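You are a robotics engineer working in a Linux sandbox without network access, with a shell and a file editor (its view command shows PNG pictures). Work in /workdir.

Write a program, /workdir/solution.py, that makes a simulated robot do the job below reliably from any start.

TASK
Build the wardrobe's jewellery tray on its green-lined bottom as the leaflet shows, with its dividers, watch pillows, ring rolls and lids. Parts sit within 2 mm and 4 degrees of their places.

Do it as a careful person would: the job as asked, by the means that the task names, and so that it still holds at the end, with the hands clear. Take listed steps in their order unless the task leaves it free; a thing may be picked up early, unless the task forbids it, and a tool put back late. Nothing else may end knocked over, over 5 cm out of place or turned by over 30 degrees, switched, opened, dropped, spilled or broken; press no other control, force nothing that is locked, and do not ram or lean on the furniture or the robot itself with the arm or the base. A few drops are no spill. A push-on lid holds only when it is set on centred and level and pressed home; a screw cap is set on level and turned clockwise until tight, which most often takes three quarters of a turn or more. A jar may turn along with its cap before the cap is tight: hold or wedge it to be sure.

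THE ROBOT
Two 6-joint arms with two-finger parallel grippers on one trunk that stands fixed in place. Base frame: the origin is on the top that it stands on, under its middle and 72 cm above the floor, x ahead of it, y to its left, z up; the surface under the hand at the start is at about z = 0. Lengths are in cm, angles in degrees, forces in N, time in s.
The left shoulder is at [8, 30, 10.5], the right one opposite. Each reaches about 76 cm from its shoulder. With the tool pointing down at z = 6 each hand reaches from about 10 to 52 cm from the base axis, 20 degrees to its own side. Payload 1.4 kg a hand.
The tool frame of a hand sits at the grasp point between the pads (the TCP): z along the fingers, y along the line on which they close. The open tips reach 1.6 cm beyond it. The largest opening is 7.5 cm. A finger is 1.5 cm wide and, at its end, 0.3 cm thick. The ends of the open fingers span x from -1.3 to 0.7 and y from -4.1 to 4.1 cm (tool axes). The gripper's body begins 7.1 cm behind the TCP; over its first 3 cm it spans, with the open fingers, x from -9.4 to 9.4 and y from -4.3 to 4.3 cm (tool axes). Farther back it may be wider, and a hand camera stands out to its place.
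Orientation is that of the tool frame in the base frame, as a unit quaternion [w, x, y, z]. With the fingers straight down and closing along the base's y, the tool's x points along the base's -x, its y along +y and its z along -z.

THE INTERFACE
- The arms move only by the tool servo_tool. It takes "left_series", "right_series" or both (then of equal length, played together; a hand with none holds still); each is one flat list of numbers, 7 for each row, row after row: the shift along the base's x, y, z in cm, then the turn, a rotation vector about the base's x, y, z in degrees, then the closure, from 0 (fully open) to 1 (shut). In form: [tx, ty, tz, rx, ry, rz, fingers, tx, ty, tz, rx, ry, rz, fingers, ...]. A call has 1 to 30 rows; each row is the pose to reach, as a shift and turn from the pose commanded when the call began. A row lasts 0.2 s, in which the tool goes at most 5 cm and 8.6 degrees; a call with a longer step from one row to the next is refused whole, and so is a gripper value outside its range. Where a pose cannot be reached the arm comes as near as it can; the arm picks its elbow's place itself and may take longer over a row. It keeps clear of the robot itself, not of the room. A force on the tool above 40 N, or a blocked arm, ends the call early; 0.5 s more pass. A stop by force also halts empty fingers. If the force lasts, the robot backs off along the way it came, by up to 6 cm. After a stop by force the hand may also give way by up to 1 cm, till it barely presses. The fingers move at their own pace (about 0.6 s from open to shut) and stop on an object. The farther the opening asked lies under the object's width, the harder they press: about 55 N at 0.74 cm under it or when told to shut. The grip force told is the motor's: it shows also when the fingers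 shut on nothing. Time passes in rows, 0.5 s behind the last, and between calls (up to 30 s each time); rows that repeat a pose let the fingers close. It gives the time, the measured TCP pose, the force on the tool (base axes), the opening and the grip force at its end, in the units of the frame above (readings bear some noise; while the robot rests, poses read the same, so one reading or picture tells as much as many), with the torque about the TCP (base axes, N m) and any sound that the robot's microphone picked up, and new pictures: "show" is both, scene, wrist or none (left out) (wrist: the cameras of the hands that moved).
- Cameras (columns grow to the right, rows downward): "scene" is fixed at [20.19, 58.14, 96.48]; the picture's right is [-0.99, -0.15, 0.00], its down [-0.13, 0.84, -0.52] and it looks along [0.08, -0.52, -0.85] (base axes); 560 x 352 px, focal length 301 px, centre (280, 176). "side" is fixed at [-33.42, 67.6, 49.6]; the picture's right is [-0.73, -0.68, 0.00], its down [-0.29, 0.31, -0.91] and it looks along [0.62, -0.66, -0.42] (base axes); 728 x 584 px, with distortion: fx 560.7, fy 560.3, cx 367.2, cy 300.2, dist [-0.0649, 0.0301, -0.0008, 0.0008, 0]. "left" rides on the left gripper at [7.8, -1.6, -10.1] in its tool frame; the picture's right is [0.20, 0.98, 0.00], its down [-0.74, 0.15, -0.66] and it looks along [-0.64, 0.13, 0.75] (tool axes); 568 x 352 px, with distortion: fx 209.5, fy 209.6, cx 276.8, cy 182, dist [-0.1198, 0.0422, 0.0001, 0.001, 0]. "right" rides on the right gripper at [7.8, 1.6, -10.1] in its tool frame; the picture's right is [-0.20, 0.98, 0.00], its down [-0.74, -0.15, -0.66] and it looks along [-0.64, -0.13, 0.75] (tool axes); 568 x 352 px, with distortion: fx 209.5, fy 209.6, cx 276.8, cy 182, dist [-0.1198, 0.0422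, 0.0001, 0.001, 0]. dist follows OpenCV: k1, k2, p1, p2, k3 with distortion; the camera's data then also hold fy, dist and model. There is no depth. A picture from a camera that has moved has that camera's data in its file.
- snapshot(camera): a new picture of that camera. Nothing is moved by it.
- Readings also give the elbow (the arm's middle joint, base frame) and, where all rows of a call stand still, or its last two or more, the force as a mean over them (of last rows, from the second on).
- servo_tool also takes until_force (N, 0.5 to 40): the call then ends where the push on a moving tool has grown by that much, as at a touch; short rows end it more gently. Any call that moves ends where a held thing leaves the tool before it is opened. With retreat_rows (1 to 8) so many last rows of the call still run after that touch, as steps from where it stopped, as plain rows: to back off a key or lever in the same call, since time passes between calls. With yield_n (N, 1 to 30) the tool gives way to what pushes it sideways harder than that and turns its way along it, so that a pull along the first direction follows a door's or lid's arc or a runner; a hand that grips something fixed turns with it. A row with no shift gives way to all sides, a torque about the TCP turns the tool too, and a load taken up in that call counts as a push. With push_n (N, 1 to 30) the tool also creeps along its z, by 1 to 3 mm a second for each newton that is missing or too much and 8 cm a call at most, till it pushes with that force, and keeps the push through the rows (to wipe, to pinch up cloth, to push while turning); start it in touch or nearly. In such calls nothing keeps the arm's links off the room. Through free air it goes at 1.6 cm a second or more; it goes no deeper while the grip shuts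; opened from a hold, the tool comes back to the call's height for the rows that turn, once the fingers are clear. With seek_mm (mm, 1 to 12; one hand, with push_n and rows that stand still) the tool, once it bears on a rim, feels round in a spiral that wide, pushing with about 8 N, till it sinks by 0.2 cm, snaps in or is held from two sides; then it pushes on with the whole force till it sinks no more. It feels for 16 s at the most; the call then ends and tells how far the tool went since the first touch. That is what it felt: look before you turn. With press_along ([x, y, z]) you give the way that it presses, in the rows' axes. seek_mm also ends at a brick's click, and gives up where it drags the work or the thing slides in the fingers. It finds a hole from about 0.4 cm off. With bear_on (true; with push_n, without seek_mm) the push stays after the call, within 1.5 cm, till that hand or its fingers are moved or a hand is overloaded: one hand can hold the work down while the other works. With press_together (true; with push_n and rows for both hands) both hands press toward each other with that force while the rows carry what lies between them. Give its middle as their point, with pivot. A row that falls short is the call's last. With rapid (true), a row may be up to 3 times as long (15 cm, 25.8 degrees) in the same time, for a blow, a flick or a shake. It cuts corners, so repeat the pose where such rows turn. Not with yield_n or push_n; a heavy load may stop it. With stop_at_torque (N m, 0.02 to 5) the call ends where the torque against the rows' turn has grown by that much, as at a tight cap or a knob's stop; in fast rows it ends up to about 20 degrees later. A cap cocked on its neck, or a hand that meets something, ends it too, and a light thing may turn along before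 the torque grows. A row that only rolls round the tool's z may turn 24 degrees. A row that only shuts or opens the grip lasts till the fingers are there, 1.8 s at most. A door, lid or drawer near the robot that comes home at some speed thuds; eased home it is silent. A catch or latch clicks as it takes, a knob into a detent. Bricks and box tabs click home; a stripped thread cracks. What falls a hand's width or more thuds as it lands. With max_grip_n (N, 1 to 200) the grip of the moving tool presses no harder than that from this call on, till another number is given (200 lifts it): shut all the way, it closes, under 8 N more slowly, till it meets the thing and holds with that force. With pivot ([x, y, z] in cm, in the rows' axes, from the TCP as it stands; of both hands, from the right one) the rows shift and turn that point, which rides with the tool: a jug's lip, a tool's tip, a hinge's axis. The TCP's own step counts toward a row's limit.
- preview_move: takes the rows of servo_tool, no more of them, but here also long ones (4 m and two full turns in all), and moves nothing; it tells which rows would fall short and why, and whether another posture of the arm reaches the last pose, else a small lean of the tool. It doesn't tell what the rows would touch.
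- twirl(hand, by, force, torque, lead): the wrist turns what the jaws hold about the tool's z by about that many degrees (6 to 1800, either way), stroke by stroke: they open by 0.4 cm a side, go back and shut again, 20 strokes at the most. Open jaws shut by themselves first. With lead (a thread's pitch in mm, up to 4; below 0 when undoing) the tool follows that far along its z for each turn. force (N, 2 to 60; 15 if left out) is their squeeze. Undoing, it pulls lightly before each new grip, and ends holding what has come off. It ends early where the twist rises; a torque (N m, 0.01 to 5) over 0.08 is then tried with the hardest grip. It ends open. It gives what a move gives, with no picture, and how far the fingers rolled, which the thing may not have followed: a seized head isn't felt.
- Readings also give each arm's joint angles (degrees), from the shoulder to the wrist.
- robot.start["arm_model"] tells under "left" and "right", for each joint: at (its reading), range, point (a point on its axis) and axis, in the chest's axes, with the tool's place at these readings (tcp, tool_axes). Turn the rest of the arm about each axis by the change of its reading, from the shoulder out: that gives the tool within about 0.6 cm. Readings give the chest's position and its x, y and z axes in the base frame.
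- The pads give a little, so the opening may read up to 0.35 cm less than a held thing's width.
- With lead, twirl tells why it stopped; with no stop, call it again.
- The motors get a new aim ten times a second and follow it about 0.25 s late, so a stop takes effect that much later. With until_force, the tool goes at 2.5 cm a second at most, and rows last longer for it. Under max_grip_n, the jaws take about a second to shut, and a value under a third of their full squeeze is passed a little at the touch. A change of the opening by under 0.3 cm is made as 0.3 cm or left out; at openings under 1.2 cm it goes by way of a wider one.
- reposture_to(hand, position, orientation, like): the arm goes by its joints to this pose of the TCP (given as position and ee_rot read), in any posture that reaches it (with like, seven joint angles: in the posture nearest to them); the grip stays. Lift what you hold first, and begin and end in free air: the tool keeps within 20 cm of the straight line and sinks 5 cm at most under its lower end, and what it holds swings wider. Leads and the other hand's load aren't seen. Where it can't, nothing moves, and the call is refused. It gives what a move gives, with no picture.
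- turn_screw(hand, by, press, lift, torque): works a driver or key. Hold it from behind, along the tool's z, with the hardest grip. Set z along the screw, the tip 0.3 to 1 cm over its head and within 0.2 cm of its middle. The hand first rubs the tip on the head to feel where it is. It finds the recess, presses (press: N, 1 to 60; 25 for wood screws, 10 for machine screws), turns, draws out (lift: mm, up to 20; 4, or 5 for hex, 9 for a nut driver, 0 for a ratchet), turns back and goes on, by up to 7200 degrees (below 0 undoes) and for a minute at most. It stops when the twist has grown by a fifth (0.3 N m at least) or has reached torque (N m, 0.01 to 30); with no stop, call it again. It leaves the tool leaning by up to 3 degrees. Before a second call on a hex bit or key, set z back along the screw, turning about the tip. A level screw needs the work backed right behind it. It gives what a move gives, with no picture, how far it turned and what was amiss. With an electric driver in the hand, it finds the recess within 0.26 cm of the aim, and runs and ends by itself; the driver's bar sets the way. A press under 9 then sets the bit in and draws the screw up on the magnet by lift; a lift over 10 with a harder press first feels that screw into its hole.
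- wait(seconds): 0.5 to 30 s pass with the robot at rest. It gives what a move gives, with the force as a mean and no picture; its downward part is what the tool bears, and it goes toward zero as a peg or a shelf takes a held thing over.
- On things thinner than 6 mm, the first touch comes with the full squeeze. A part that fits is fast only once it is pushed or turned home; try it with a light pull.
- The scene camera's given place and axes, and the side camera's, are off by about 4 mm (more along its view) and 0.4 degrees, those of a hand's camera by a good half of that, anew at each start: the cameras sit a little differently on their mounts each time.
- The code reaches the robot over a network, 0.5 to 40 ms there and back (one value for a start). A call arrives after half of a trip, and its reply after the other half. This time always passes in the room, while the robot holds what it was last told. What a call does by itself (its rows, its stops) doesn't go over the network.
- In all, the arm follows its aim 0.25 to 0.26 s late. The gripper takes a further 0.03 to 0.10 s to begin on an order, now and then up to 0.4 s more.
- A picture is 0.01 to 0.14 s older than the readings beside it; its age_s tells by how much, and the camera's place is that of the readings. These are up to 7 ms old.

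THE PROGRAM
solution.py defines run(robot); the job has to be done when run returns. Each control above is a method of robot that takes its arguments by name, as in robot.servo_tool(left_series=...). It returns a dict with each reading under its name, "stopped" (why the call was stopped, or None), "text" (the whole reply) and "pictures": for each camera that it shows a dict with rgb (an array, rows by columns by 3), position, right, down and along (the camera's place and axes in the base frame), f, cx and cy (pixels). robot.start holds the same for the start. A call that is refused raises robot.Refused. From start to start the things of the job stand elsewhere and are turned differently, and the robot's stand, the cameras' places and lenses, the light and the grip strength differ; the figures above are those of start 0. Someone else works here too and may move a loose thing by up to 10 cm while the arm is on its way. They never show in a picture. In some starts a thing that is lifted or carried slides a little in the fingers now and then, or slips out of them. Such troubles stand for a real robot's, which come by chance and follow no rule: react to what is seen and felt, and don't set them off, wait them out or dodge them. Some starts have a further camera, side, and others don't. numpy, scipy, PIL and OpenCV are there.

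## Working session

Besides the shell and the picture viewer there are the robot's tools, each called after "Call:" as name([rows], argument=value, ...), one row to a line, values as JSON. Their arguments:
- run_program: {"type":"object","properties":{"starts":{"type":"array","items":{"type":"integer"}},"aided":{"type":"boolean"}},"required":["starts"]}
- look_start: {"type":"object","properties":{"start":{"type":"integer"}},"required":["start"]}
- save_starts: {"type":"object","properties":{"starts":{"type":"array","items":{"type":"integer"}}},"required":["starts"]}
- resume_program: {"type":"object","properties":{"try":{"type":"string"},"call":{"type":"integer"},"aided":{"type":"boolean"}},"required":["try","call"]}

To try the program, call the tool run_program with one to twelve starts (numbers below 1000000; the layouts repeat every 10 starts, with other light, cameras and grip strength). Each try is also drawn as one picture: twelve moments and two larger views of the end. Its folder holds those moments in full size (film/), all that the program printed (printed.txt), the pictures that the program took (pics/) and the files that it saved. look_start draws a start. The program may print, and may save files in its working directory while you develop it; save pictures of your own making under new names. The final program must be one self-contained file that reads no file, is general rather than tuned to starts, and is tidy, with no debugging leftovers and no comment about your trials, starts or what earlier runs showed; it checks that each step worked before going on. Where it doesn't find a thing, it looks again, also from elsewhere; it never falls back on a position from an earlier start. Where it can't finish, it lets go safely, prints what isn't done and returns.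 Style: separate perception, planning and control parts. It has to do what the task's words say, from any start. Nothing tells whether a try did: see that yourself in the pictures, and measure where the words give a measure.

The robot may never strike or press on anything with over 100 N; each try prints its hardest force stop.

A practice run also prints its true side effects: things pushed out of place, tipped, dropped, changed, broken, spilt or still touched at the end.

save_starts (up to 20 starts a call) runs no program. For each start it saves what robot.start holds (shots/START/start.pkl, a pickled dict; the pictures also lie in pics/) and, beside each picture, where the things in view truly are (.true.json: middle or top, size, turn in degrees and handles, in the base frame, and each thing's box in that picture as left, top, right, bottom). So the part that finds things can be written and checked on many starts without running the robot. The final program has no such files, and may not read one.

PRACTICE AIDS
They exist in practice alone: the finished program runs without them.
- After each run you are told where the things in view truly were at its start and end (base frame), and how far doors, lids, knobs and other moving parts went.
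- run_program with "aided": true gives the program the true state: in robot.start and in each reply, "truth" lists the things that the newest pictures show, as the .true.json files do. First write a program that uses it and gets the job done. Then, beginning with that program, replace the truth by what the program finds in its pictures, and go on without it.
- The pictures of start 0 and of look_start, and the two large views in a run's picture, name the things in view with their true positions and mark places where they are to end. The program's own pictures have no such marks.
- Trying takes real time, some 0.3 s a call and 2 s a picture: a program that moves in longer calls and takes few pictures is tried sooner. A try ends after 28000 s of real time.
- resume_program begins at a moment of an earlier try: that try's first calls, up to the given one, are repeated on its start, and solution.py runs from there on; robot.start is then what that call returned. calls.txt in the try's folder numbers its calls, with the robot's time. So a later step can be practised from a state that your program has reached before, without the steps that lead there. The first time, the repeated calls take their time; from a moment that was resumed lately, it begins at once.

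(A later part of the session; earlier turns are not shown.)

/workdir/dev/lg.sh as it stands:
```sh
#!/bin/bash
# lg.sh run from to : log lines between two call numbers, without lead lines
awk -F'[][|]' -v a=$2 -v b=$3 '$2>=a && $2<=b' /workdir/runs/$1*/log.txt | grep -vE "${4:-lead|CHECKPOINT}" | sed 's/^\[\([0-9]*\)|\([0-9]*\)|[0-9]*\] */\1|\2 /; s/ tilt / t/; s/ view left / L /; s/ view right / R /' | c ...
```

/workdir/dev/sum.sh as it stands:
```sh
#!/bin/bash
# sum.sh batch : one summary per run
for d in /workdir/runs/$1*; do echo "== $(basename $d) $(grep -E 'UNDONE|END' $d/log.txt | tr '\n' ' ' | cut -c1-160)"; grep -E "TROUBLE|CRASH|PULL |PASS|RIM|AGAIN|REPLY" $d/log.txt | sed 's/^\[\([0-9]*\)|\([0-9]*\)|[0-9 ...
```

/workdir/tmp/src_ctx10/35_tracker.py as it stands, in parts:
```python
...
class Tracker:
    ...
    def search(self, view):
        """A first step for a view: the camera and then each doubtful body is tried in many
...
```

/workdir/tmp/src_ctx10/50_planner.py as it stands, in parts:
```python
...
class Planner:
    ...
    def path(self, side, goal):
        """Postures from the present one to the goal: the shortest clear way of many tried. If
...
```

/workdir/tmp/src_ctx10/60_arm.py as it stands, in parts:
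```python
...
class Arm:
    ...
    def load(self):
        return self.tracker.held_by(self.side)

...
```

```bash
cd /workdir && cat > dev/err.py <<'E'
"""err.py batch [-v]: true seat errors with a fitted tray pose"""
import sys,glob,pickle,numpy as np
P={'lined tray bottom':[(0,0)],'long tray wall':[(0,8.9),(0,-8.9)],'short tray wall':[(12.4,0),(-12.4,0)],'long divider':[(0,2.9),(0,-2.9)],'short divider':[(4.2,0),(-4.2,0)],'ring roll':[(0,1.28),(0,-1.28)],'watch pillow':[(8.2,0),(-8.2,0)],'cell lid':[(0,5.75),(0,-5.75)]}
Zs={'lined tray bottom':1.2,'long tray wall':3.5,'short tray wall':3.5,'long divider':3.0,'short divider':3.0,'ring roll':2.8,'watch pillow':3.1,'cell lid':5.5}
W={'lined tray bottom':1.5,'long tray wall':1.3,'short tray wall':.7,'long divider':.4,'short divider':.6}
def errors(things):
    tr=[t for t in things if t['name']=='lined tray bottom']
    if not tr: return {}
    c=complex(*tr[0]['centre'][:2]); r=np.exp(1j*np.radians(tr[0]['yaw'])); items=[]
    for t in things:
        if t['name'] in P:
            p=complex(*t['centre'][:2]); k,q=min(enumerate(complex(*q) for q in P[t['name']]),key=lambda q:abs(c+r*q[1]-p))
            if abs(c+r*q-p)<.7 and abs(t['centre'][2]-Zs[t['name']])<.35: items.append((t['name'],k,q,p,t))
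    B=[(W[n],q,p) for n,k,q,p,t in items if n in W]
    if len(B)<6: return {}
    w,q,p=map(np.array,zip(*B)); qm,pm=(w*q).sum()/w.sum(),(w*p).sum()/w.sum()
    s=(w*(p-pm)*np.conj(q-qm)).sum(); r=s/abs(s); c=pm-r*qm
    return {(n,k):((p-c)/r-q,t['centre'][2]-Zs[n]) for n,k,q,p,t in items}
if __name__=='__main__':
    allE={}
    for d in sorted(glob.glob('/workdir/runs/%s*/truths.pkl'%sys.argv[1])):
        T=pickle.load(open(d,'rb')); hist={}
        for call,tag,cam,things in T:
            for key,(e,z) in errors(things).items(): hist.setdefault(key,[]).append((call,tag,e,z))
        out=[]
        for key,h in sorted(hist.items()):
            last=[x for x in h if x[1]=='end'] or h[-1:]
            e=last[-1][2]; allE.setdefault(key[0],[]).append(e)
            if key[0] in('ring roll','watch pillow'):
                out.append('%s%d(%.2f %.2f|%.2f)'%(key[0][0],key[1],e.real,e.imag,abs(e)))
                if '-v' in sys.argv:
                    s=[];prev=None
                    for call,tag,e,z in h:
                        if prev is None or abs(e-prev[0])>.045 or abs(z-prev[1])>.05: s.append('%d %s(%.2f %.2f %.1f)'%(call,tag[:3]+tag.split()[-1][:1],e.real,e.imag,z)); prev=e,z
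                    print('    ',key,*s)
        print(d.split('/')[-2],*out)
    for k,v in allE.items():
        v=np.array(v); print('%-18s n %d rms x %.3f y %.3f  max %.2f  >.17: %d >.2: %d'%(k,len(v),np.sqrt((v.real**2).mean()),np.sqrt((v.imag**2).mean()),abs(v).max(),(abs(v)>.17).sum(),(abs(v)>.2).sum()))
E
python dev/err.py 032 -v; dev/sum.sh 032 10
```

```text
     ('ring roll', 0) 416 fitr(0.03 -0.26 0.0) 444 fitr(0.06 -0.14 0.0) 447 fitr(0.09 -0.05 0.0) 509 fitp(0.13 -0.01 0.0)
     ('ring roll', 1) 447 fitr(0.11 -0.05 0.0) 509 fitp(0.14 -0.01 0.0)
     ('watch pillow', 0) 479 fitp(0.04 -0.05 0.0)
     ('watch pillow', 1) 509 fitp(-0.07 -0.10 0.0)
032_start100 r0(0.10 -0.00|0.10) r1(0.12 -0.01|0.12) w0(0.06 -0.01|0.06) w1(-0.09 -0.12|0.16)
     ('ring roll', 0) 336 fitr(-0.06 -0.32 0.0) 364 fitr(-0.03 0.03 0.0)
     ('ring roll', 1) 367 fitr(-0.01 0.08 0.0)
     ('watch pillow', 0) 400 fitp(-0.11 -0.09 0.0)
     ('watch pillow', 1) 520 fitp(-0.01 0.07 0.0)
032_start101 r0(-0.02 0.03|0.03) r1(-0.00 0.08|0.08) w0(-0.10 -0.09|0.13) w1(-0.03 0.10|0.10)
     ('ring roll', 0) 371 fitr(-0.03 0.02 0.0)
     ('ring roll', 1) 322 fitr(-0.07 -0.00 0.0) 330 befr(-0.17 -0.02 0.0) 397 fitp(-0.08 -0.02 0.0)
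     ('watch pillow', 0) 450 fitp(-0.04 -0.08 0.0)
     ('watch pillow', 1) 400 fitp(0.03 -0.07 0.0) 406 befp(0.13 -0.07 0.0)
032_start102 r0(-0.04 0.04|0.06) r1(-0.08 -0.00|0.08) w0(-0.04 -0.08|0.09) w1(0.13 -0.07|0.15)
     ('ring roll', 0) 316 fitr(-0.09 0.10 0.0) 378 fitp(-0.10 0.05 0.0)
     ('ring roll', 1) 347 fitr(-0.05 0.06 0.0) 378 fitp(-0.06 0.11 0.0) 447 fitl(-0.08 0.07 0.0)
     ('watch pillow', 0) 411 fitp(0.09 0.04 0.0)
     ('watch pillow', 1) 378 fitp(-0.08 0.10 0.0)
032_start103 r0(-0.11 0.03|0.12) r1(-0.08 0.09|0.12) w0(0.11 0.02|0.11) w1(-0.10 0.09|0.14)
     ('ring roll', 0) 299 fitr(-0.00 -0.14 0.0) 349 fitr(-0.10 -0.04 0.0) 390 befp(-0.15 -0.04 0.0) 413 fitp(-0.05 -0.04 0.0)
     ('ring roll', 1) 352 fitr(-0.06 0.05 0.0) 390 befp(-0.10 0.02 0.0)
     ('watch pillow', 0) 416 fitp(0.08 -0.08 0.0)
     ('watch pillow', 1) 382 fitp(-0.00 0.07 0.0) 388 befp(0.09 0.07 0.0) 416 fitp(0.07 0.15 0.0)
032_start105 r0(-0.04 0.00|0.04) r1(-0.10 0.06|0.12) w0(0.08 -0.08|0.11) w1(0.07 0.15|0.16)
     ('ring roll', 0) 486 fitr(-0.08 0.09 0.0) 492 befr(0.02 0.09 0.0)
     ('ring roll', 1) 435 fitr(0.12 0.17 0.0)
     ('watch pillow', 0) 515 fitp(0.01 0.08 0.0)
     ('watch pillow', 1) 544 fitp(-0.10 -0.02 0.0)
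032_start106 r0(0.02 0.10|0.10) r1(0.09 0.16|0.19) w0(0.01 0.09|0.09) w1(-0.10 -0.02|0.10)
     ('ring roll', 0) 312 fitr(0.01 0.03 0.0) 358 fitr(-0.09 0.03 0.0)
     ('ring roll', 1) 362 fitr(-0.03 0.08 0.0)
     ('watch pillow', 0) 445 fitp(0.12 0.10 0.0)
     ('watch pillow', 1) 391 fitp(0.08 0.02 0.0)
032_start107 r0(-0.09 0.02|0.09) r1(-0.02 0.06|0.07) w0(0.14 0.12|0.18) w1(0.06 0.03|0.07)
     ('ring roll', 0) 376 fitr(0.03 0.03 0.0)
     ('ring roll', 1) 322 fitr(-0.08 -0.10 0.0) 376 fitr(-0.08 -0.03 0.0)
     ('watch pillow', 0) 460 fitp(-0.05 0.09 0.0) 466 befp(-0.14 0.09 0.0) 468 befp(-0.14 -0.01 0.0) 485 fitl(-0.05 -0.01 0.0)
     ('watch pillow', 1) 409 fitp(-0.10 -0.00 0.0)
032_start108 r0(0.03 0.03|0.04) r1(-0.08 -0.03|0.08) w0(-0.05 -0.01|0.05) w1(-0.10 -0.00|0.10)
cell lid           n 16 rms x 0.056 y 0.061  max 0.13  >.17: 0 >.2: 0
lined tray bottom  n 8 rms x 0.023 y 0.021  max 0.06  >.17: 0 >.2: 0
long divider       n 16 rms x 0.036 y 0.032  max 0.08  >.17: 0 >.2: 0
long tray wall     n 16 rms x 0.023 y 0.035  max 0.09  >.17: 0 >.2: 0
ring roll          n 16 rms x 0.075 y 0.063  max 0.19  >.17: 1 >.2: 0
short divider      n 16 rms x 0.023 y 0.027  max 0.06  >.17: 0 >.2: 0
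short tray wall    n 16 rms x 0.028 y 0.035  max 0.10  >.17: 0 >.2: 0
watch pillow       n 16 rms x 0.086 y 0.081  max 0.18  >.17: 1 >.2: 0
== 032_start100 [602|235|1468] UNDONE [602|235|1468] END 2275s 
68|33 start_near_end 0 -0.04 -0.86 AGAIN;75|36 start_near_end 1 -0.03 -0.79 AGAIN;82|39 start_near_end 2 -0.04 -0.83 AGAIN;89|42 start_near_end 3 -0.02 -0.81 AGAIN;106|48 TROUBLE a long wall does not sit in its place;120|53 TROUBLE no long wall is within reach;140|62 PASS 24.29 7.50 11.23 stand;187|79 start_far_end 0 0.48 0.21 AGAIN;554|219 REPLY stopped in row 9 (right hand): the held thing left the tool; the commanded pose is now the measu;554|219 TROUBLE the right arm was stopped: stopped in row 9 (right hand): the held thing left the tool; the co;
== 032_start101 [581|234|1365] UNDONE [581|234|1365] END 2080s 
59|28 start_near_end 0 -0.22 -1.03 AGAIN;71|33 push_home 0 0.83 0.71 AGAIN;153|66 push_home 0 4.41 4.26 AGAIN;280|117 push_home 0 4.36 4.25 AGAIN;
== 032_start102 [517|207|1268] UNDONE [517|207|1268] END 1919s 
263|106 TROUBLE the ring roll is not where it was;312|127 lower 0 3.09 AGAIN;
== 032_start103 [482|190|1160] UNDONE [482|190|1160] END 1871s 
60|28 REPLY stopped in row 8 (left hand): the held thing left the tool; the commanded pose is now the measured;60|28 TROUBLE the left arm was stopped: stopped in row 8 (left hand): the held thing left the tool; the comman;84|37 PASS 21.33 -0.27 11.06 fit;90|39 PASS 18.48 -0.58 19.09 fit;176|72 push_home 0 4.49 4.32 AGAIN;439|175 lower 0 0.61 AGAIN;
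== 032_start105 [503|197|1184] UNDONE [503|197|1184] END 1839s 

== 032_start106 [636|244|1564] UNDONE [636|244|1564] END 2238s 
35|17 REPLY stopped in row 7 (left hand): the held thing left the tool; the commanded pose is now the measured;35|17 TROUBLE the left arm was stopped: stopped in row 7 (left hand): the held thing left the tool; the comman;57|26 PASS 18.19 -1.62 24.00 stand;102|43 start_near_end 0 -0.12 -0.91 AGAIN;112|47 start_far_end 0 0.55 0.34 AGAIN;115|48 start_far_end 1 0.57 0.34 AGAIN;120|50 push_home 0 0.85 0.63 AGAIN;138|56 PASS 30.88 -3.71 12.55 stand;195|77 push_home 0 0.84 0.70 AGAIN;380|148 TROUBLE the ring roll is not where it was;
== 032_start107 [531|212|1235] UNDONE [531|212|1235] END 1902s 
86|39 start_near_end 0 0.02 -0.87 AGAIN;
wpi 0.05 E(0.1 0.2 0.0 tilt 0) == 032_start108 [523|204|1248] UNDONE [523|204|1248] END 1945s 
38|21 start_near_end 0 0.10 -0.66 AGAIN;184|78 push_home 0 4.57 4.18 AGAIN;
```

```bash
cd /workdir && cat > dev/err2.py <<'E'
import sys,glob,pickle,numpy as np
sys.path.insert(0,'dev'); from err import errors,P
out={}
for d in sorted(sum([glob.glob('/workdir/runs/%s*/truths.pkl'%a) for a in sys.argv[1:]],[])):
    T=pickle.load(open(d,'rb')); hist={}
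    for call,tag,cam,things in T:
        if tag in('end',) or tag.endswith('lid'):
            for key,(e,z) in errors(things).items(): hist.setdefault(key,[]).append(e)
    for key,h in hist.items():
        q=complex(*P[key[0]][key[1]]); e=np.mean(h)
        if q: out.setdefault(key[0],[]).append(e/(q/abs(q)))
for k,v in out.items():
    v=np.array(v); print('%-16s outward mean %.3f sd %.3f  across sd %.3f'%(k,v.real.mean(),v.real.std(),v.imag.std()), np.sort(v.real).round(2) if k in('long divider','ring roll','watch pillow') else '')
E
python dev/err2.py 032; dev/lg.sh 032_start100 55 145 "lead" 200 | head -80
```

```text
long tray wall   outward mean 0.024 sd 0.026  across sd 0.017 
short tray wall  outward mean 0.002 sd 0.023  across sd 0.033 
long divider     outward mean -0.005 sd 0.032  across sd 0.034 [-0.07 -0.07 -0.02 -0.02 -0.02 -0.02 -0.01 -0.    0.01  0.01  0.01  0.01
  0.01  0.02  0.03  0.06]
short divider    outward mean -0.004 sd 0.021  across sd 0.030 
watch pillow     outward mean 0.020 sd 0.080  across sd 0.075 [-0.13 -0.09 -0.07 -0.07 -0.04 -0.04  0.01  0.02  0.06  0.08  0.09  0.09
  0.1   0.1   0.1   0.12]
ring roll        outward mean -0.010 sd 0.061  across sd 0.077 [-0.16 -0.09 -0.08 -0.06 -0.05 -0.01 -0.01  0.    0.01  0.01  0.02  0.03
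  0.03  0.03  0.04  0.1 ]
cell lid         outward mean 0.050 sd 0.050  across sd 0.053 
55|27 L lwa  135/0.63,18/0.78 135/0.63,16/0.81 moved 0.02 0.0 T(0.1 -0.2 -0.0 t0) | lho0.5
57|28 L lwa  147/0.64,24/0.80 144/0.65,24/0.80 moved 0.01 0.0 T(0.1 -0.2 -0.0 t0) | lho0.5
58|28 gripped 1.14
60|29 L lwa H 69/0.84,21/0.86 moved 0.03 0.1 T(0.1 -0.1 -0.0 t1) | lho0.6
60|29 CHECKPOINT 451s
62|30 L lwa H 49/0.80,14/0.68 moved 0.01 0.1 T(-0.0 -0.0 -0.0 t2) | ldi0.5 lho0.3
64|31 L lwa H 44/0.73,12/0.49 moved 0.02 0.0 T(0.1 -0.1 -0.0 t3) | lho0.2
66|32 L lwa H 44/0.77,12/0.61 moved 0.01 0.0 T(0.1 -0.1 -0.0 t3) | lho0.2
68|33 L lwa H 56/0.77,12/0.44 56/0.80,12/0.57 moved 0.00 0.0 T(0.1 -0.1 -0.0 t3) | lho0.5
68|33 start_near_end 0 -0.04 -0.86 AGAIN
70|34 L lwa H 46/0.78,12/0.64 moved 0.00 0.0 T(0.1 -0.1 -0.1 t3) | lho0.4
72|35 L lwa H 44/0.75,11/0.57 moved 0.00 0.0 T(0.0 -0.1 -0.1 t3) | lho0.4
75|36 L lwa H 57/0.78,12/0.52 moved 0.00 0.0 T(0.0 -0.1 -0.1 t3) | lho0.5
75|36 start_near_end 1 -0.03 -0.79 AGAIN
77|37 L lwa H 57/0.81,11/0.57 moved 0.01 0.0 T(0.1 -0.2 -0.1 t3) | lho0.4
79|38 L lwa H 44/0.73,11/0.50 moved 0.00 0.0 T(0.1 -0.1 -0.1 t2) | lho0.5
82|39 L lwa H 59/0.80,12/0.57 moved 0.00 0.0 T(0.0 -0.1 -0.1 t3) | lho0.5
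82|39 start_near_end 2 -0.04 -0.83 AGAIN
84|40 L lwa H 57/0.84,12/0.71 moved 0.00 0.0 T(0.1 -0.1 -0.1 t3) | lho0.4
86|41 L lwa H 45/0.78,12/0.63 moved 0.00 0.0 T(0.1 -0.2 -0.1 t2) | lho0.3
89|42 L lwa H 59/0.78,13/0.55 moved 0.00 0.1 T(0.1 -0.2 -0.1 t3) | lho0.5
89|42 start_near_end 3 -0.02 -0.81 AGAIN
91|43 L lwa H 44/0.81,12/0.72 moved 0.01 0.1 T(0.0 -0.1 -0.1 t2) | ldi0.6 lho0.3
93|44 L lwa H 44/0.77,12/0.61 moved 0.00 0.0 T(0.1 -0.2 -0.1 t2) | lho0.4
96|45 L lwa H 62/0.78,16/0.53 moved 0.00 0.1 T(0.1 -0.1 -0.1 t3) | lho0.4
96|45 start_near_end 4 0.67 -0.07 ok
99|46 L lwa H 59/0.75,13/0.44 55/0.74,11/0.31 60/0.75,14/0.45 moved 0.01 0.1 T(0.0 -0.2 -0.1 t2) | lho0.5
99|46 start_far_end 0 0.78 0.75 ok
101|47 L lwa H 58/0.73,12/0.42 52/0.71,10/0.18 58/0.75,12/0.43 moved 0.00 0.0 T(0.1 -0.1 -0.1 t2) | lho0.5
101|47 push_home 0 0.86 0.79 ok
101|47 RELEASE long wall -0.06 -0.86 0.07 -1.97 -0.23 0.08
106|48 L lwa  161/0.37,7/0.05 168/0.37,10/0.04 89/0.00,12/0.01 moved 0.04 0.0 T(0.3 -2.5 -1.5 t90) |
106|48 TROUBLE a long wall does not sit in its place
106|48 CHECKPOINT 646s
106|48 RECOVER
120|53 sift 5
120|53 sift 5
120|53 FOUND lwa(28,-12,0.7)~ swa(28,-29,3.2) swa(28,-24,3.2) ldi(35,36,2.8) ldi(31,36,2.8) sdi(28,-38,2.7) sdi(28,-33,2.7) rro(35,-52,1.7) rro(29,-54,1.6) wpi(53,8,2.0) wpi(55,31,2.0) lli(42,-46,1.4)
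120|53 CHECKPOINT 679s
120|53 TROUBLE no long wall is within reach
120|53 CHECKPOINT 681s
120|53 RECOVER
131|58 sift 5
131|58 FOUND lwa(28,-12,0.7)~ swa(28,-29,3.2) swa(28,-24,3.2) ldi(35,36,2.8) ldi(31,36,2.8) sdi(28,-38,2.7) sdi(28,-33,2.7) rro(35,-52,1.7) rro(29,-54,1.6) wpi(53,8,2.0) wpi(55,31,2.0) lli(42,-46,1.4)
131|58 CHECKPOINT 703s
131|58 TAKE long wall left 28.21 -12.04 0.73 pass t0 at -4.50 -1.07 2.25
133|59 L lwa  129/0.68,0/0.00 122/0.71,0/0.00 moved 0.26 0.3 T(-0.4 -0.1 1.3 t90) |
135|60 L lwa  125/0.64,0/0.00 126/0.65,0/0.00 moved 0.03 0.1 T(-0.3 -0.1 1.2 t90) | lho0.6
137|61 L lwa  121/0.65,0/0.00 120/0.63,0/0.00 moved 0.03 0.2 T(-0.4 -0.1 1.2 t90) | lho0.3
138|61 gripped 4.49
140|62 L lwa H 62/0.10,0/0.00 64/0.08,0/0.00 44/0.49,1/0.14 moved 1.73 6.8 T(-0.8 -0.1 -0.4 t89) |
140|62 CHECKPOINT 731s
140|62 PASS 24.29 7.50 11.23 stand
144|63 L lwa H 45/0.60,0/0.00 51/0.83,0/0.00 moved 0.39 2.0 T(0.8 0.4 0.0 t50) |
```

```bash
cd /workdir && cat dev/v.py | head -30; python dev/v.py 032_start100 30 32 33 36 45 47; dev/lg.sh 032_start100 60 101 "view" 200 | grep lead | head -40
```

```text
import sys,glob,cv2,numpy as np
d=sorted(glob.glob('/workdir/runs/*'))[-1] if sys.argv[1]=='-' else glob.glob('/workdir/runs/%s*'%sys.argv[1])[0]
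ims=[cv2.imread('%s/v/%03d.jpg'%(d,int(k))) for k in sys.argv[2:]]
h,w=max(i.shape[0] for i in ims),max(i.shape[1] for i in ims); cols=1 if len(ims)==1 else 2
S=np.zeros(((len(ims)+cols-1)//cols*h,cols*w,3),np.uint8)
for k,i in enumerate(ims): S[k//cols*h:k//cols*h+i.shape[0],k%cols*w:k%cols*w+i.shape[1]]=i
cv2.imwrite('/workdir/tmp/a.png',S)
63|30 lead 12  dq 0.03 0.10 1.02 -0.49 -0.02 0.18 q 67 42 59 76 93 88 F 2 -5 0 w 1.14
65|31 lead 9  dq -0.05 0.46 -0.08 0.31 -0.11 0.15 q 67 43 58 77 93 88 F 0 0 -1 w 1.14
67|32 lead 29 T dq -0.02 -0.68 -1.07 0.95 -0.05 0.15 q 67 41 61 73 93 88 F 0 -1 3 w 1.14
69|33 lead 11  dq -0.06 -0.24 0.43 -0.21 0.03 0.02 q 67 42 58 76 93 88 F -1 2 -2 w 1.14
71|34 lead 9  dq 0.08 -0.23 -0.04 0.17 0.02 -0.20 q 67 42 58 77 93 88 F -1 3 -2 w 1.14
74|35 lead 56 T dq 0.03 -0.87 -0.69 0.24 -0.24 -0.06 q 67 41 61 73 93 88 F 0 1 1 w 1.14
76|36 lead 11  dq 0.06 0.07 -0.40 0.01 -0.03 -0.06 q 67 42 58 76 93 88 F 0 1 -1 w 1.14
78|37 lead 9  dq 0.07 0.06 0.17 -0.03 -0.14 0.10 q 67 42 58 76 93 88 F -1 3 -3 w 1.14
81|38 lead 56 T dq -0.17 -1.17 -0.20 -0.08 -0.14 0.16 q 66 41 62 72 93 88 F 0 2 2 w 1.14
83|39 lead 11  dq -0.06 -0.13 0.32 -0.51 0.08 0.17 q 67 42 58 76 93 88 F -1 3 -1 w 1.14
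85|40 lead 9  dq 0.02 -0.12 0.05 0.00 -0.00 -0.08 q 67 42 58 76 93 88 F -1 1 -1 w 1.14
88|41 lead 56 T dq -0.06 -0.84 -0.77 0.28 -0.07 -0.06 q 67 41 61 73 93 88 F 0 2 1 w 1.14
90|42 lead 11  dq -0.09 0.04 -0.22 0.32 0.09 -0.04 q 67 42 58 77 93 88 F -2 2 -1 w 1.14
92|43 lead 9  dq -0.10 -0.14 -0.13 0.19 -0.12 -0.05 q 67 42 58 76 93 88 F 1 -2 0 w 1.14
95|44 lead 56 T dq 0.18 -0.50 0.21 -1.37 -0.22 0.32 q 67 41 62 71 93 89 F 0 3 -2 w 1.14
98|45 lead 56 T dq 0.11 -0.17 -0.85 -0.56 -0.03 0.15 q 66 42 62 71 91 87 F 0 0 1 w 1.14
100|46 lead 18 T dq 0.15 -0.59 -0.83 -0.57 0.05 0.29 q 66 41 63 70 91 87 F 0 0 2 w 1.14
```

View /workdir/tmp/a.png

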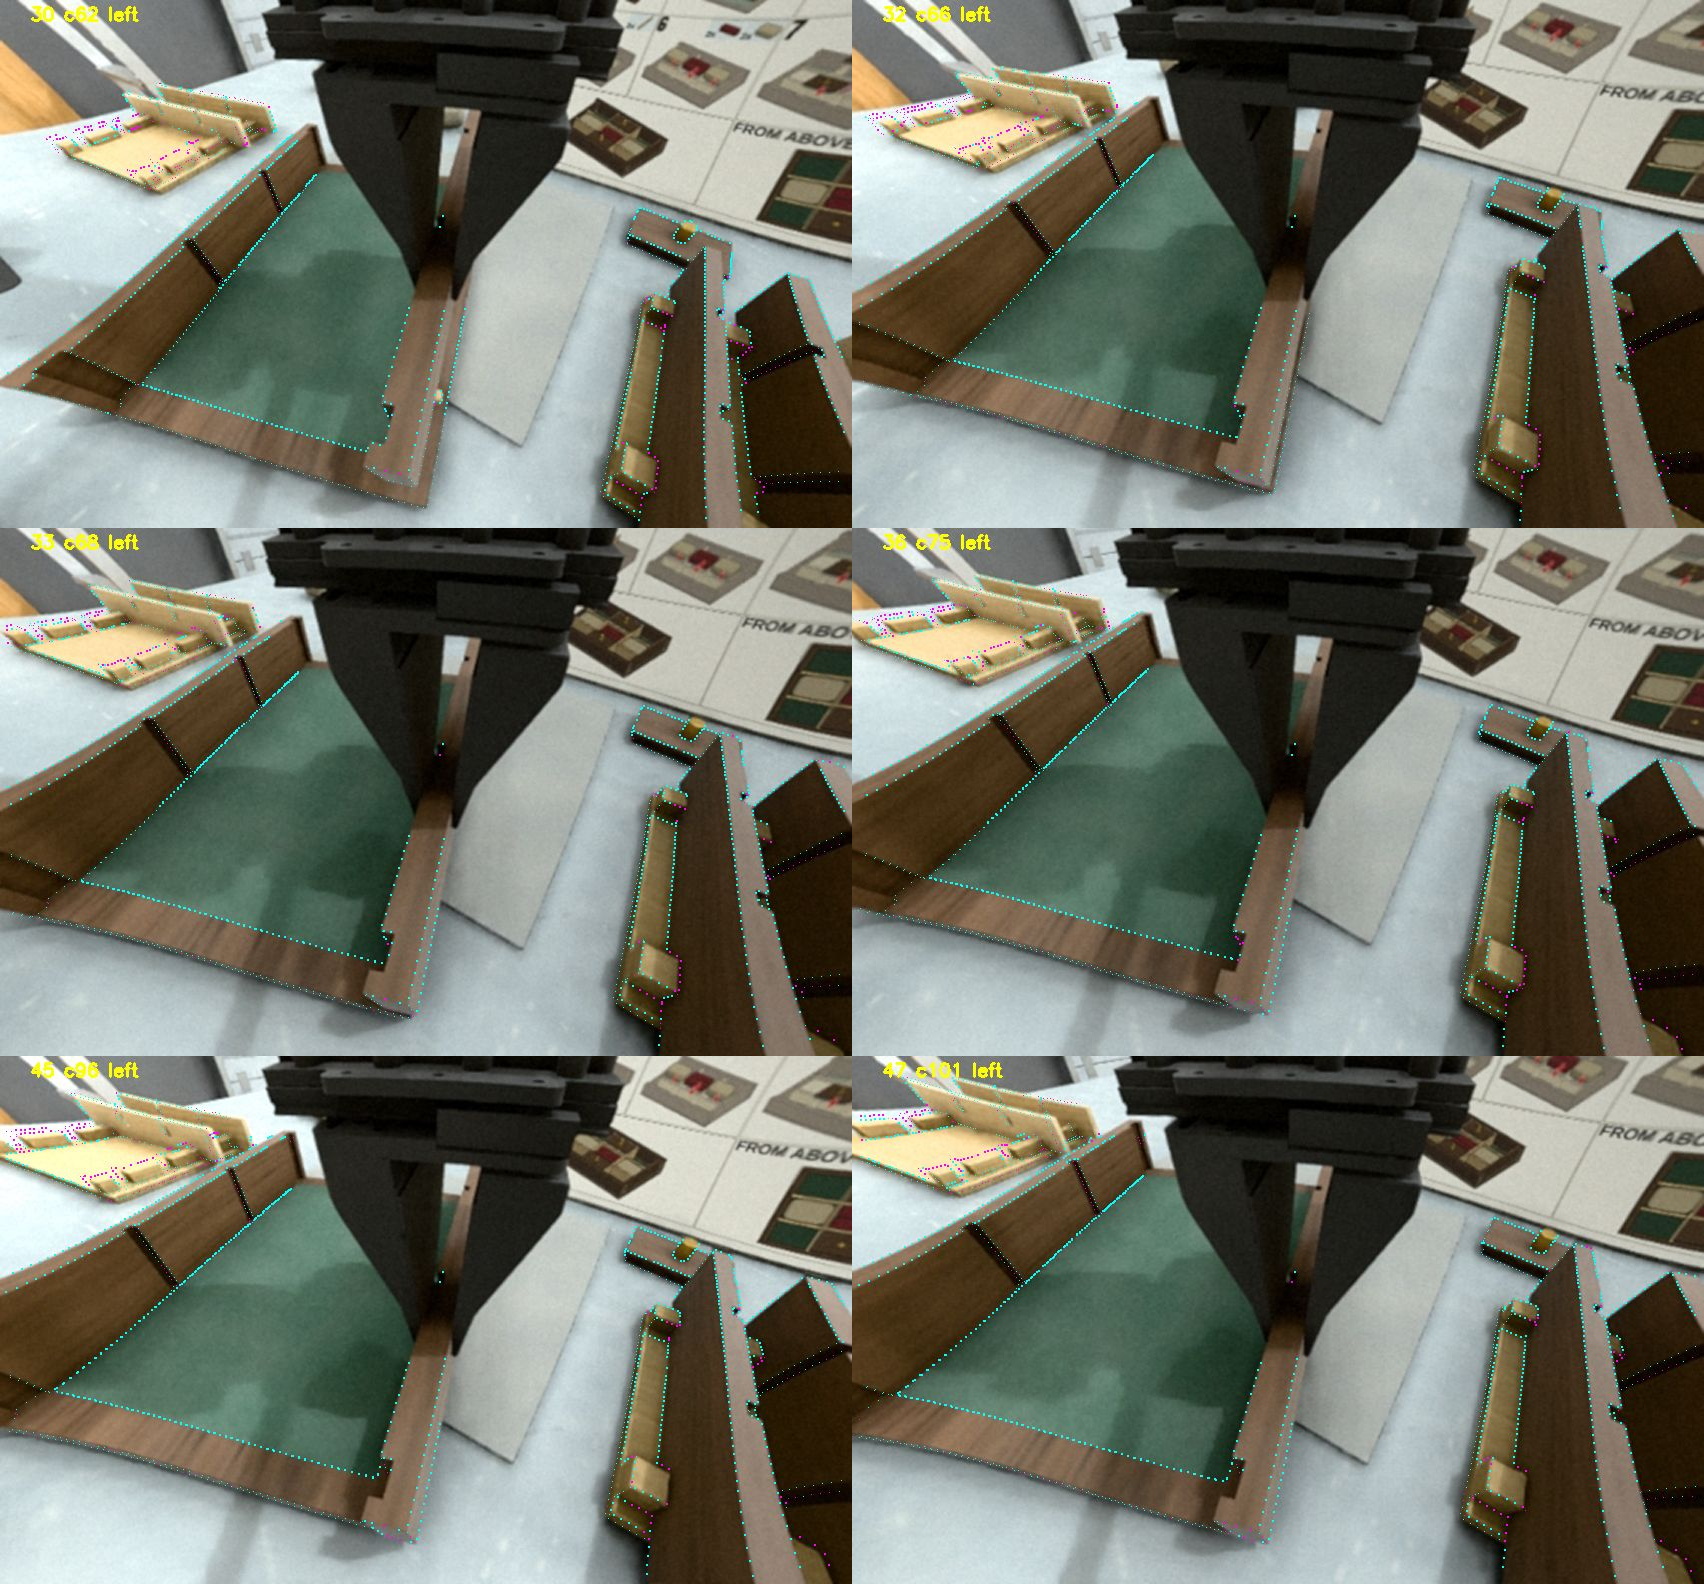

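```bash
cd /workdir && python - <<'E'
import pickle,numpy as np
T=pickle.load(open('runs/032_start100/truths.pkl','rb'))
for call,tag,cam,things in T:
    if 28<=call<=106:
        tr=[t for t in things if 'bottom' in t['name']]
        if not tr: continue
        c=complex(*tr[0]['centre'][:2]); r=np.exp(1j*np.radians(tr[0]['yaw']))
        out=[]
        for t in things:
            if t['name']=='long tray wall':
                p=(complex(*t['centre'][:2])-c)/r
                if abs(p)<14: out.append('(%.2f %.2f z%.1f yaw%.0f tilt%s foot%s)'%(p.real,p.imag,t['centre'][2],t['yaw'],t['tilt'],t['foot_top_z']))
        print(call,tr[0]['centre'],tr[0]['yaw'],*out)
E
grep -n "TAKE\|RELEASE" runs/032_start100/log.txt | head
```

```text
28 [24.9, -1.6, 1.2] -160.0
29 [24.9, -1.6, 1.2] -160.0
30 [24.9, -1.6, 1.2] -160.0
31 [24.9, -1.6, 1.2] -160.0
32 [24.9, -1.6, 1.2] -160.0
33 [24.9, -1.6, 1.2] -160.0
34 [24.9, -1.6, 1.2] -160.0 (-0.07 -9.55 z7.8 yaw-159 tilt1 foot[5.4, 10.2])
35 [24.9, -1.6, 1.2] -160.0 (-0.07 -9.55 z7.8 yaw-159 tilt1 foot[5.4, 10.2])
36 [24.9, -1.6, 1.2] -160.0 (0.13 -8.99 z5.4 yaw-160 tilt3 foot[2.6, 8.3])
37 [24.9, -1.6, 1.2] -160.0 (0.13 -8.99 z5.4 yaw-160 tilt3 foot[2.6, 8.3])
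38 [24.9, -1.6, 1.2] -160.0 (0.26 -8.93 z5.4 yaw-159 tilt3 foot[2.5, 8.3])
39 [24.9, -1.6, 1.2] -160.0 (0.26 -8.93 z5.4 yaw-159 tilt3 foot[2.5, 8.3])
40 [24.9, -1.6, 1.2] -160.0 (0.17 -8.89 z4.1 yaw-160 tilt3 foot[1.2, 7.0])
41 [24.9, -1.6, 1.2] -160.0 (0.17 -8.89 z4.1 yaw-160 tilt3 foot[1.2, 7.0])
42 [24.9, -1.6, 1.2] -160.0 (0.13 -8.99 z3.9 yaw-160 tilt1 foot[1.3, 6.5])
43 [24.9, -1.6, 1.2] -160.0 (0.13 -8.99 z3.5 yaw-160 tilt0 foot[1.2, 5.8])
44 [24.9, -1.6, 1.2] -160.0 (0.13 -8.99 z3.5 yaw-160 tilt0 foot[1.2, 5.8])
45 [24.9, -1.6, 1.2] -160.0 (0.13 -8.99 z3.5 yaw-160 tilt0 foot[1.2, 5.7])
46 [24.9, -1.6, 1.2] -160.0 (0.13 -8.99 z3.5 yaw-160 tilt0 foot[1.2, 5.7])
47 [24.9, -1.6, 1.2] -160.0 (0.13 -8.99 z3.5 yaw-160 tilt0 foot[1.2, 5.8])
48 [24.9, -1.6, 1.2] -160.0 (0.13 -8.99 z3.5 yaw-160 tilt0 foot[1.2, 5.7])
49 [24.9, -1.6, 1.2] -160.0 (0.13 -8.99 z3.5 yaw-160 tilt0 foot[1.2, 5.7])
50 [24.9, -1.6, 1.2] -160.0 (0.13 -8.99 z3.5 yaw-160 tilt0 foot[1.2, 5.7])
51 [24.9, -1.6, 1.2] -160.0 (0.13 -8.99 z3.5 yaw-160 tilt0 foot[1.2, 5.7])
52 [24.9, -1.6, 1.2] -160.0 (0.13 -8.99 z3.5 yaw-160 tilt0 foot[1.2, 5.7])
53 [24.9, -1.6, 1.2] -160.0 (0.13 -8.99 z3.5 yaw-160 tilt0 foot[1.2, 5.7])
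54 [24.9, -1.6, 1.2] -160.0 (0.13 -8.99 z3.5 yaw-160 tilt0 foot[1.2, 5.7])
55 [24.9, -1.6, 1.2] -160.0 (0.13 -8.99 z3.5 yaw-160 tilt0 foot[1.2, 5.7])
56 [24.9, -1.6, 1.2] -160.0 (0.13 -8.99 z3.5 yaw-160 tilt0 foot[1.2, 5.7])
57 [24.9, -1.6, 1.2] -160.0 (0.13 -8.99 z3.5 yaw-160 tilt0 foot[1.2, 5.7])
58 [24.9, -1.6, 1.2] -160.0 (0.13 -8.99 z3.5 yaw-160 tilt0 foot[1.2, 5.7])
59 [24.9, -1.6, 1.2] -160.0 (0.13 -8.99 z3.5 yaw-160 tilt0 foot[1.2, 5.7])
60 [24.9, -1.6, 1.2] -160.0 (0.13 -8.99 z3.5 yaw-160 tilt0 foot[1.2, 5.7])
61 [24.9, -1.6, 1.2] -160.0 (0.13 -8.99 z3.5 yaw-160 tilt0 foot[1.2, 5.7]) (-0.28 8.30 z8.0 yaw21 tilt2 foot[5.2, 10.8])
62 [24.9, -1.6, 1.2] -160.0 (0.13 -8.99 z3.5 yaw-160 tilt0 foot[1.2, 5.7]) (-0.28 8.30 z8.0 yaw21 tilt2 foot[5.2, 10.8])
63 [24.9, -1.6, 1.2] -160.0 (0.13 -8.99 z3.5 yaw-160 tilt0 foot[1.2, 5.7]) (-0.05 8.64 z4.9 yaw21 tilt3 foot[2.0, 7.8])
64 [24.9, -1.6, 1.2] -160.0 (0.13 -8.99 z3.5 yaw-160 tilt0 foot[1.2, 5.7]) (-0.05 8.64 z4.9 yaw21 tilt3 foot[2.0, 7.8])
65 [24.9, -1.6, 1.2] -160.0 (0.13 -8.99 z3.5 yaw-160 tilt0 foot[1.2, 5.7]) (-0.01 8.73 z5.1 yaw21 tilt3 foot[2.2, 8.0])
66 [24.9, -1.6, 1.2] -160.0 (0.13 -8.99 z3.5 yaw-160 tilt0 foot[1.2, 5.7]) (-0.01 8.73 z5.1 yaw21 tilt3 foot[2.2, 8.0])
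67 [24.9, -1.6, 1.2] -160.0 (0.13 -8.99 z3.5 yaw-160 tilt0 foot[1.2, 5.7]) (-0.01 9.05 z4.8 yaw21 tilt3 foot[1.9, 7.6])
68 [24.9, -1.6, 1.2] -160.0 (0.13 -8.99 z3.5 yaw-160 tilt0 foot[1.2, 5.7]) (-0.01 9.05 z4.8 yaw21 tilt3 foot[1.9, 7.6])
69 [24.9, -1.6, 1.2] -160.0 (0.13 -8.99 z3.5 yaw-160 tilt0 foot[1.2, 5.7]) (0.02 8.83 z5.4 yaw20 tilt3 foot[2.5, 8.3])
70 [24.9, -1.6, 1.2] -160.0 (0.13 -8.99 z3.5 yaw-160 tilt0 foot[1.2, 5.7]) (0.02 8.83 z5.4 yaw20 tilt3 foot[2.5, 8.3])
71 [24.9, -1.6, 1.2] -160.0 (0.13 -8.99 z3.5 yaw-160 tilt0 foot[1.2, 5.7]) (0.15 8.89 z5.6 yaw20 tilt3 foot[2.8, 8.5])
72 [24.9, -1.6, 1.2] -160.0 (0.13 -8.99 z3.5 yaw-160 tilt0 foot[1.2, 5.7]) (0.15 8.89 z5.6 yaw20 tilt3 foot[2.8, 8.5])
73 [24.9, -1.6, 1.2] -160.0 (0.13 -8.99 z3.5 yaw-160 tilt0 foot[1.2, 5.7]) (0.16 9.20 z4.7 yaw20 tilt2 foot[1.9, 7.5])
74 [24.9, -1.6, 1.2] -160.0 (0.13 -8.99 z3.5 yaw-160 tilt0 foot[1.2, 5.7]) (0.16 9.20 z4.7 yaw20 tilt3 foot[1.9, 7.5])
75 [24.9, -1.6, 1.2] -160.0 (0.13 -8.99 z3.5 yaw-160 tilt0 foot[1.2, 5.7]) (0.16 9.20 z4.7 yaw20 tilt3 foot[1.9, 7.5])
76 [24.9, -1.6, 1.2] -160.0 (0.13 -8.99 z3.5 yaw-160 tilt0 foot[1.2, 5.7]) (0.12 9.11 z5.5 yaw20 tilt3 foot[2.7, 8.4])
77 [24.9, -1.6, 1.2] -160.0 (0.13 -8.99 z3.5 yaw-160 tilt0 foot[1.2, 5.7]) (0.12 9.11 z5.5 yaw20 tilt3 foot[2.7, 8.4])
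78 [24.9, -1.6, 1.2] -160.0 (0.13 -8.99 z3.5 yaw-160 tilt0 foot[1.2, 5.7]) (0.15 8.89 z5.3 yaw20 tilt2 foot[2.5, 8.1])
79 [24.9, -1.6, 1.2] -160.0 (0.13 -8.99 z3.5 yaw-160 tilt0 foot[1.2, 5.7]) (0.15 8.89 z5.3 yaw20 tilt2 foot[2.5, 8.1])
80 [24.9, -1.6, 1.2] -160.0 (0.13 -8.99 z3.5 yaw-160 tilt0 foot[1.2, 5.7]) (-0.16 9.21 z4.7 yaw21 tilt2 foot[1.9, 7.5])
81 [24.9, -1.6, 1.2] -160.0 (0.13 -8.99 z3.5 yaw-160 tilt0 foot[1.2, 5.7]) (-0.10 9.08 z4.7 yaw21 tilt3 foot[1.9, 7.6])
82 [24.9, -1.6, 1.2] -160.0 (0.13 -8.99 z3.5 yaw-160 tilt0 foot[1.2, 5.7]) (-0.10 9.08 z4.7 yaw21 tilt3 foot[1.9, 7.6])
83 [24.9, -1.6, 1.2] -160.0 (0.13 -8.99 z3.5 yaw-160 tilt0 foot[1.2, 5.7]) (-0.13 8.99 z5.4 yaw21 tilt3 foot[2.5, 8.2])
84 [24.9, -1.6, 1.2] -160.0 (0.13 -8.99 z3.5 yaw-160 tilt0 foot[1.2, 5.7]) (-0.13 8.99 z5.4 yaw21 tilt3 foot[2.5, 8.2])
85 [24.9, -1.6, 1.2] -160.0 (0.13 -8.99 z3.5 yaw-160 tilt0 foot[1.2, 5.7]) (0.05 8.92 z5.5 yaw20 tilt2 foot[2.6, 8.3])
86 [24.9, -1.6, 1.2] -160.0 (0.13 -8.99 z3.5 yaw-160 tilt0 foot[1.2, 5.7]) (0.05 8.92 z5.5 yaw20 tilt2 foot[2.6, 8.3])
87 [24.9, -1.6, 1.2] -160.0 (0.13 -8.99 z3.5 yaw-160 tilt0 foot[1.2, 5.7]) (0.00 9.36 z4.7 yaw21 tilt2 foot[1.9, 7.5])
88 [24.9, -1.6, 1.2] -160.0 (0.13 -8.99 z3.5 yaw-160 tilt0 foot[1.2, 5.7]) (-0.03 9.27 z4.7 yaw21 tilt3 foot[1.9, 7.5])
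89 [24.9, -1.6, 1.2] -160.0 (0.13 -8.99 z3.5 yaw-160 tilt0 foot[1.2, 5.7]) (-0.03 9.27 z4.7 yaw21 tilt3 foot[1.9, 7.5])
90 [24.9, -1.6, 1.2] -160.0 (0.13 -8.99 z3.5 yaw-160 tilt0 foot[1.2, 5.7]) (0.02 8.83 z5.5 yaw20 tilt2 foot[2.6, 8.3])
91 [24.9, -1.6, 1.2] -160.0 (0.13 -8.99 z3.5 yaw-160 tilt0 foot[1.2, 5.7]) (0.02 8.83 z5.5 yaw20 tilt2 foot[2.6, 8.3])
92 [24.9, -1.6, 1.2] -160.0 (0.13 -8.99 z3.5 yaw-160 tilt0 foot[1.2, 5.7]) (0.05 8.92 z5.5 yaw20 tilt2 foot[2.7, 8.3])
93 [24.9, -1.6, 1.2] -160.0 (0.13 -8.99 z3.5 yaw-160 tilt0 foot[1.2, 5.7]) (0.05 8.92 z5.5 yaw20 tilt2 foot[2.7, 8.3])
94 [24.8, -1.5, 1.2] -160.0 (0.07 -8.86 z3.5 yaw-160 tilt0 foot[1.2, 5.7]) (0.27 9.80 z3.9 yaw20 tilt2 foot[1.2, 6.7])
95 [24.8, -1.5, 1.2] -160.0 (0.07 -8.86 z3.5 yaw-160 tilt0 foot[1.2, 5.7]) (0.23 9.71 z4.0 yaw20 tilt3 foot[1.2, 6.8])
96 [24.8, -1.5, 1.2] -160.0 (0.07 -8.86 z3.5 yaw-160 tilt0 foot[1.2, 5.7]) (0.23 9.71 z4.0 yaw20 tilt3 foot[1.2, 6.8])
97 [24.8, -1.5, 1.2] -160.0 (0.04 -8.95 z3.5 yaw-160 tilt0 foot[1.2, 5.7]) (0.17 9.83 z3.6 yaw20 tilt2 foot[1.2, 5.9])
98 [24.8, -1.5, 1.2] -160.0 (0.04 -8.95 z3.5 yaw-160 tilt0 foot[1.2, 5.7]) (0.14 9.74 z3.5 yaw20 tilt2 foot[1.2, 5.9])
99 [24.8, -1.5, 1.2] -160.0 (0.04 -8.95 z3.5 yaw-160 tilt0 foot[1.2, 5.7]) (0.14 9.74 z3.5 yaw20 tilt2 foot[1.2, 5.9])
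100 [24.8, -1.5, 1.2] -160.0 (0.04 -8.95 z3.5 yaw-160 tilt0 foot[1.2, 5.7]) (0.01 9.68 z3.5 yaw20 tilt2 foot[1.2, 5.7])
101 [24.8, -1.5, 1.2] -160.0 (0.04 -8.95 z3.5 yaw-160 tilt0 foot[1.2, 5.7]) (0.01 9.68 z3.5 yaw20 tilt2 foot[1.2, 5.7])
102 [24.8, -1.5, 1.2] -160.0 (0.04 -8.95 z3.5 yaw-160 tilt0 foot[1.2, 5.7]) (0.05 9.77 z3.5 yaw20 tilt2 foot[1.2, 5.7])
103 [24.8, -1.5, 1.2] -160.0 (0.04 -8.95 z3.5 yaw-160 tilt0 foot[1.2, 5.7]) (0.02 10.00 z3.4 yaw20 tilt4 foot[1.1, 5.7])
104 [24.8, -1.5, 1.2] -160.0 (0.04 -8.95 z3.5 yaw-160 tilt0 foot[1.2, 5.7]) (0.52 11.09 z2.0 yaw5 tilt90 foot[0.3, 3.8])
105 [24.8, -1.5, 1.2] -160.0 (0.04 -8.95 z3.5 yaw-160 tilt0 foot[1.2, 5.7]) (0.52 11.09 z2.0 yaw5 tilt90 foot[0.3, 3.8])
106 [24.8, -1.5, 1.2] -160.0 (0.04 -8.95 z3.5 yaw-160 tilt0 foot[1.2, 5.7]) (0.52 11.09 z2.0 yaw5 tilt90 foot[0.3, 3.8])
5:[23|14|48] TAKE long wall left 22.06 34.40 3.19 fit tilt 0 at 6.40 0.00 4.00
29:[46|24|136]   RELEASE long wall 0.02 -0.01 -0.14 -0.25 -0.03 -0.20
35:[51|25|146] TAKE long wall left 26.51 35.08 3.23 fit tilt 0 at -6.40 0.00 4.00
87:[101|47|282]   RELEASE long wall -0.06 -0.86 0.07 -1.97 -0.23 0.08
105:[131|58|356] TAKE long wall left 28.21 -12.04 0.73 pass tilt 0 at -4.50 -1.07 2.25
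135:[165|70|440] TAKE long wall right 17.95 -49.66 2.25 fit tilt 0 at -6.40 0.00 4.00
162:[192|81|515]   RELEASE long wall -0.04 0.04 -0.02 -0.03 0.25 -0.16
169:[199|82|531] TAKE short wall right 27.70 -24.16 3.15 fit tilt 0 at 1.60 0.00 4.00
193:[221|92|585]   RELEASE short wall 0.01 0.01 -0.04 0.37 -0.11 0.10
200:[229|93|602] TAKE short wall right 27.75 -28.69 3.16 stand tilt 0 at 0.00 0.00 4.00
```

```bash
cd /workdir && python - <<'E'
import glob,re,collections,numpy as np
st=collections.defaultdict(lambda:[0,0]); off=[]
for f in sorted(glob.glob('runs/02[4-9]*/log.txt')+glob.glob('runs/03*/log.txt')):
    kind=None
    for l in open(f):
        m=re.search(r'TAKE (\w+ \w+|lid)',l)
        if m: kind=m.group(1)
        m=re.search(r'(start_near_end|start_far_end|push_home|lower) (\d) .*(ok|AGAIN)',l)
        if m: st[(kind if not kind.startswith('lid') else 'lid',m.group(1),int(m.group(2)))][m.group(3)=='AGAIN']+=1
        m=re.search(r'RELEASE long wall (.*)',l)
        if m:
            v=list(map(float,m.group(1).split())); off.append((abs(v[1])+8.5*abs(np.radians(v[5]))+0*v[3],f.split('/')[1]))
for k in sorted(st): print(k,'ok %d again %d'%tuple(st[k]))
print(len(off),[(round(a,2),b) for a,b in sorted(off)[-8:]])
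E
```

```text
Traceback (most recent call last):
  File "<stdin>", line 9, in <module>
AttributeError: 'NoneType' object has no attribute 'startswith'
```

```bash
cd /workdir && cat > dev/att.py <<'E'
import glob,re,collections,numpy as np,sys
st=collections.defaultdict(lambda:[0,0]); off=[]
for f in sorted(sum([glob.glob('runs/%s*/log.txt'%a) for a in sys.argv[1:]],[])):
    kind='?'
    for l in open(f):
        m=re.search(r'TAKE (lid|\w+ \w+)',l)
        if m: kind=m.group(1)
        m=re.search(r'(start_near_end|start_far_end|push_home|lower) (\d) .*(ok|AGAIN)',l)
        if m: st[(kind,m.group(1),int(m.group(2)))][m.group(3)=='AGAIN']+=1
        m=re.search(r'RELEASE long wall (.*)',l)
        if m:
            v=list(map(float,m.group(1).split())); off.append((abs(v[1])+8.5*abs(np.radians(v[5]))+0*v[3],f.split('/')[1]))
rows=collections.defaultdict(list)
for k in sorted(st): rows[k[:2]].append('%d:%d/%d'%(k[2],st[k][0],sum(st[k])))
for k,v in rows.items(): print(*k,*v)
print(len(off),[(round(float(a),2),b) for a,b in sorted(off)[-8:]])
E
python dev/att.py 02[4-9] 03
```

```text
? lower 0:2/2
lid lower 0:62/64 1:2/2
long divider push_home 0:52/61 1:7/9 2:1/2
long divider start_far_end 0:54/61 1:5/7 2:2/2
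long divider start_near_end 0:61/61
long wall push_home 0:56/61 1:5/5
long wall start_far_end 0:56/61 1:3/5 2:2/2
long wall start_near_end 0:47/61 1:11/14 2:2/3 3:0/1 4:1/1
ring roll lower 0:60/63 1:2/3 2:1/1
short divider push_home 0:58/60 1:1/2 2:1/1
short divider start_far_end 0:60/60
short divider start_near_end 0:60/60
short wall push_home 0:55/60 1:5/5
short wall start_far_end 0:60/60
short wall start_near_end 0:59/60 1:1/1
watch pillow lower 0:62/64 1:2/2
61 [(0.08, '028_start83'), (0.08, '032_start103'), (0.09, '032_start108'), (0.1, '032_start101'), (0.1, '031_start96'), (0.11, '031_start104'), (0.11, '031_start98'), (0.87, '032_start100')]
```

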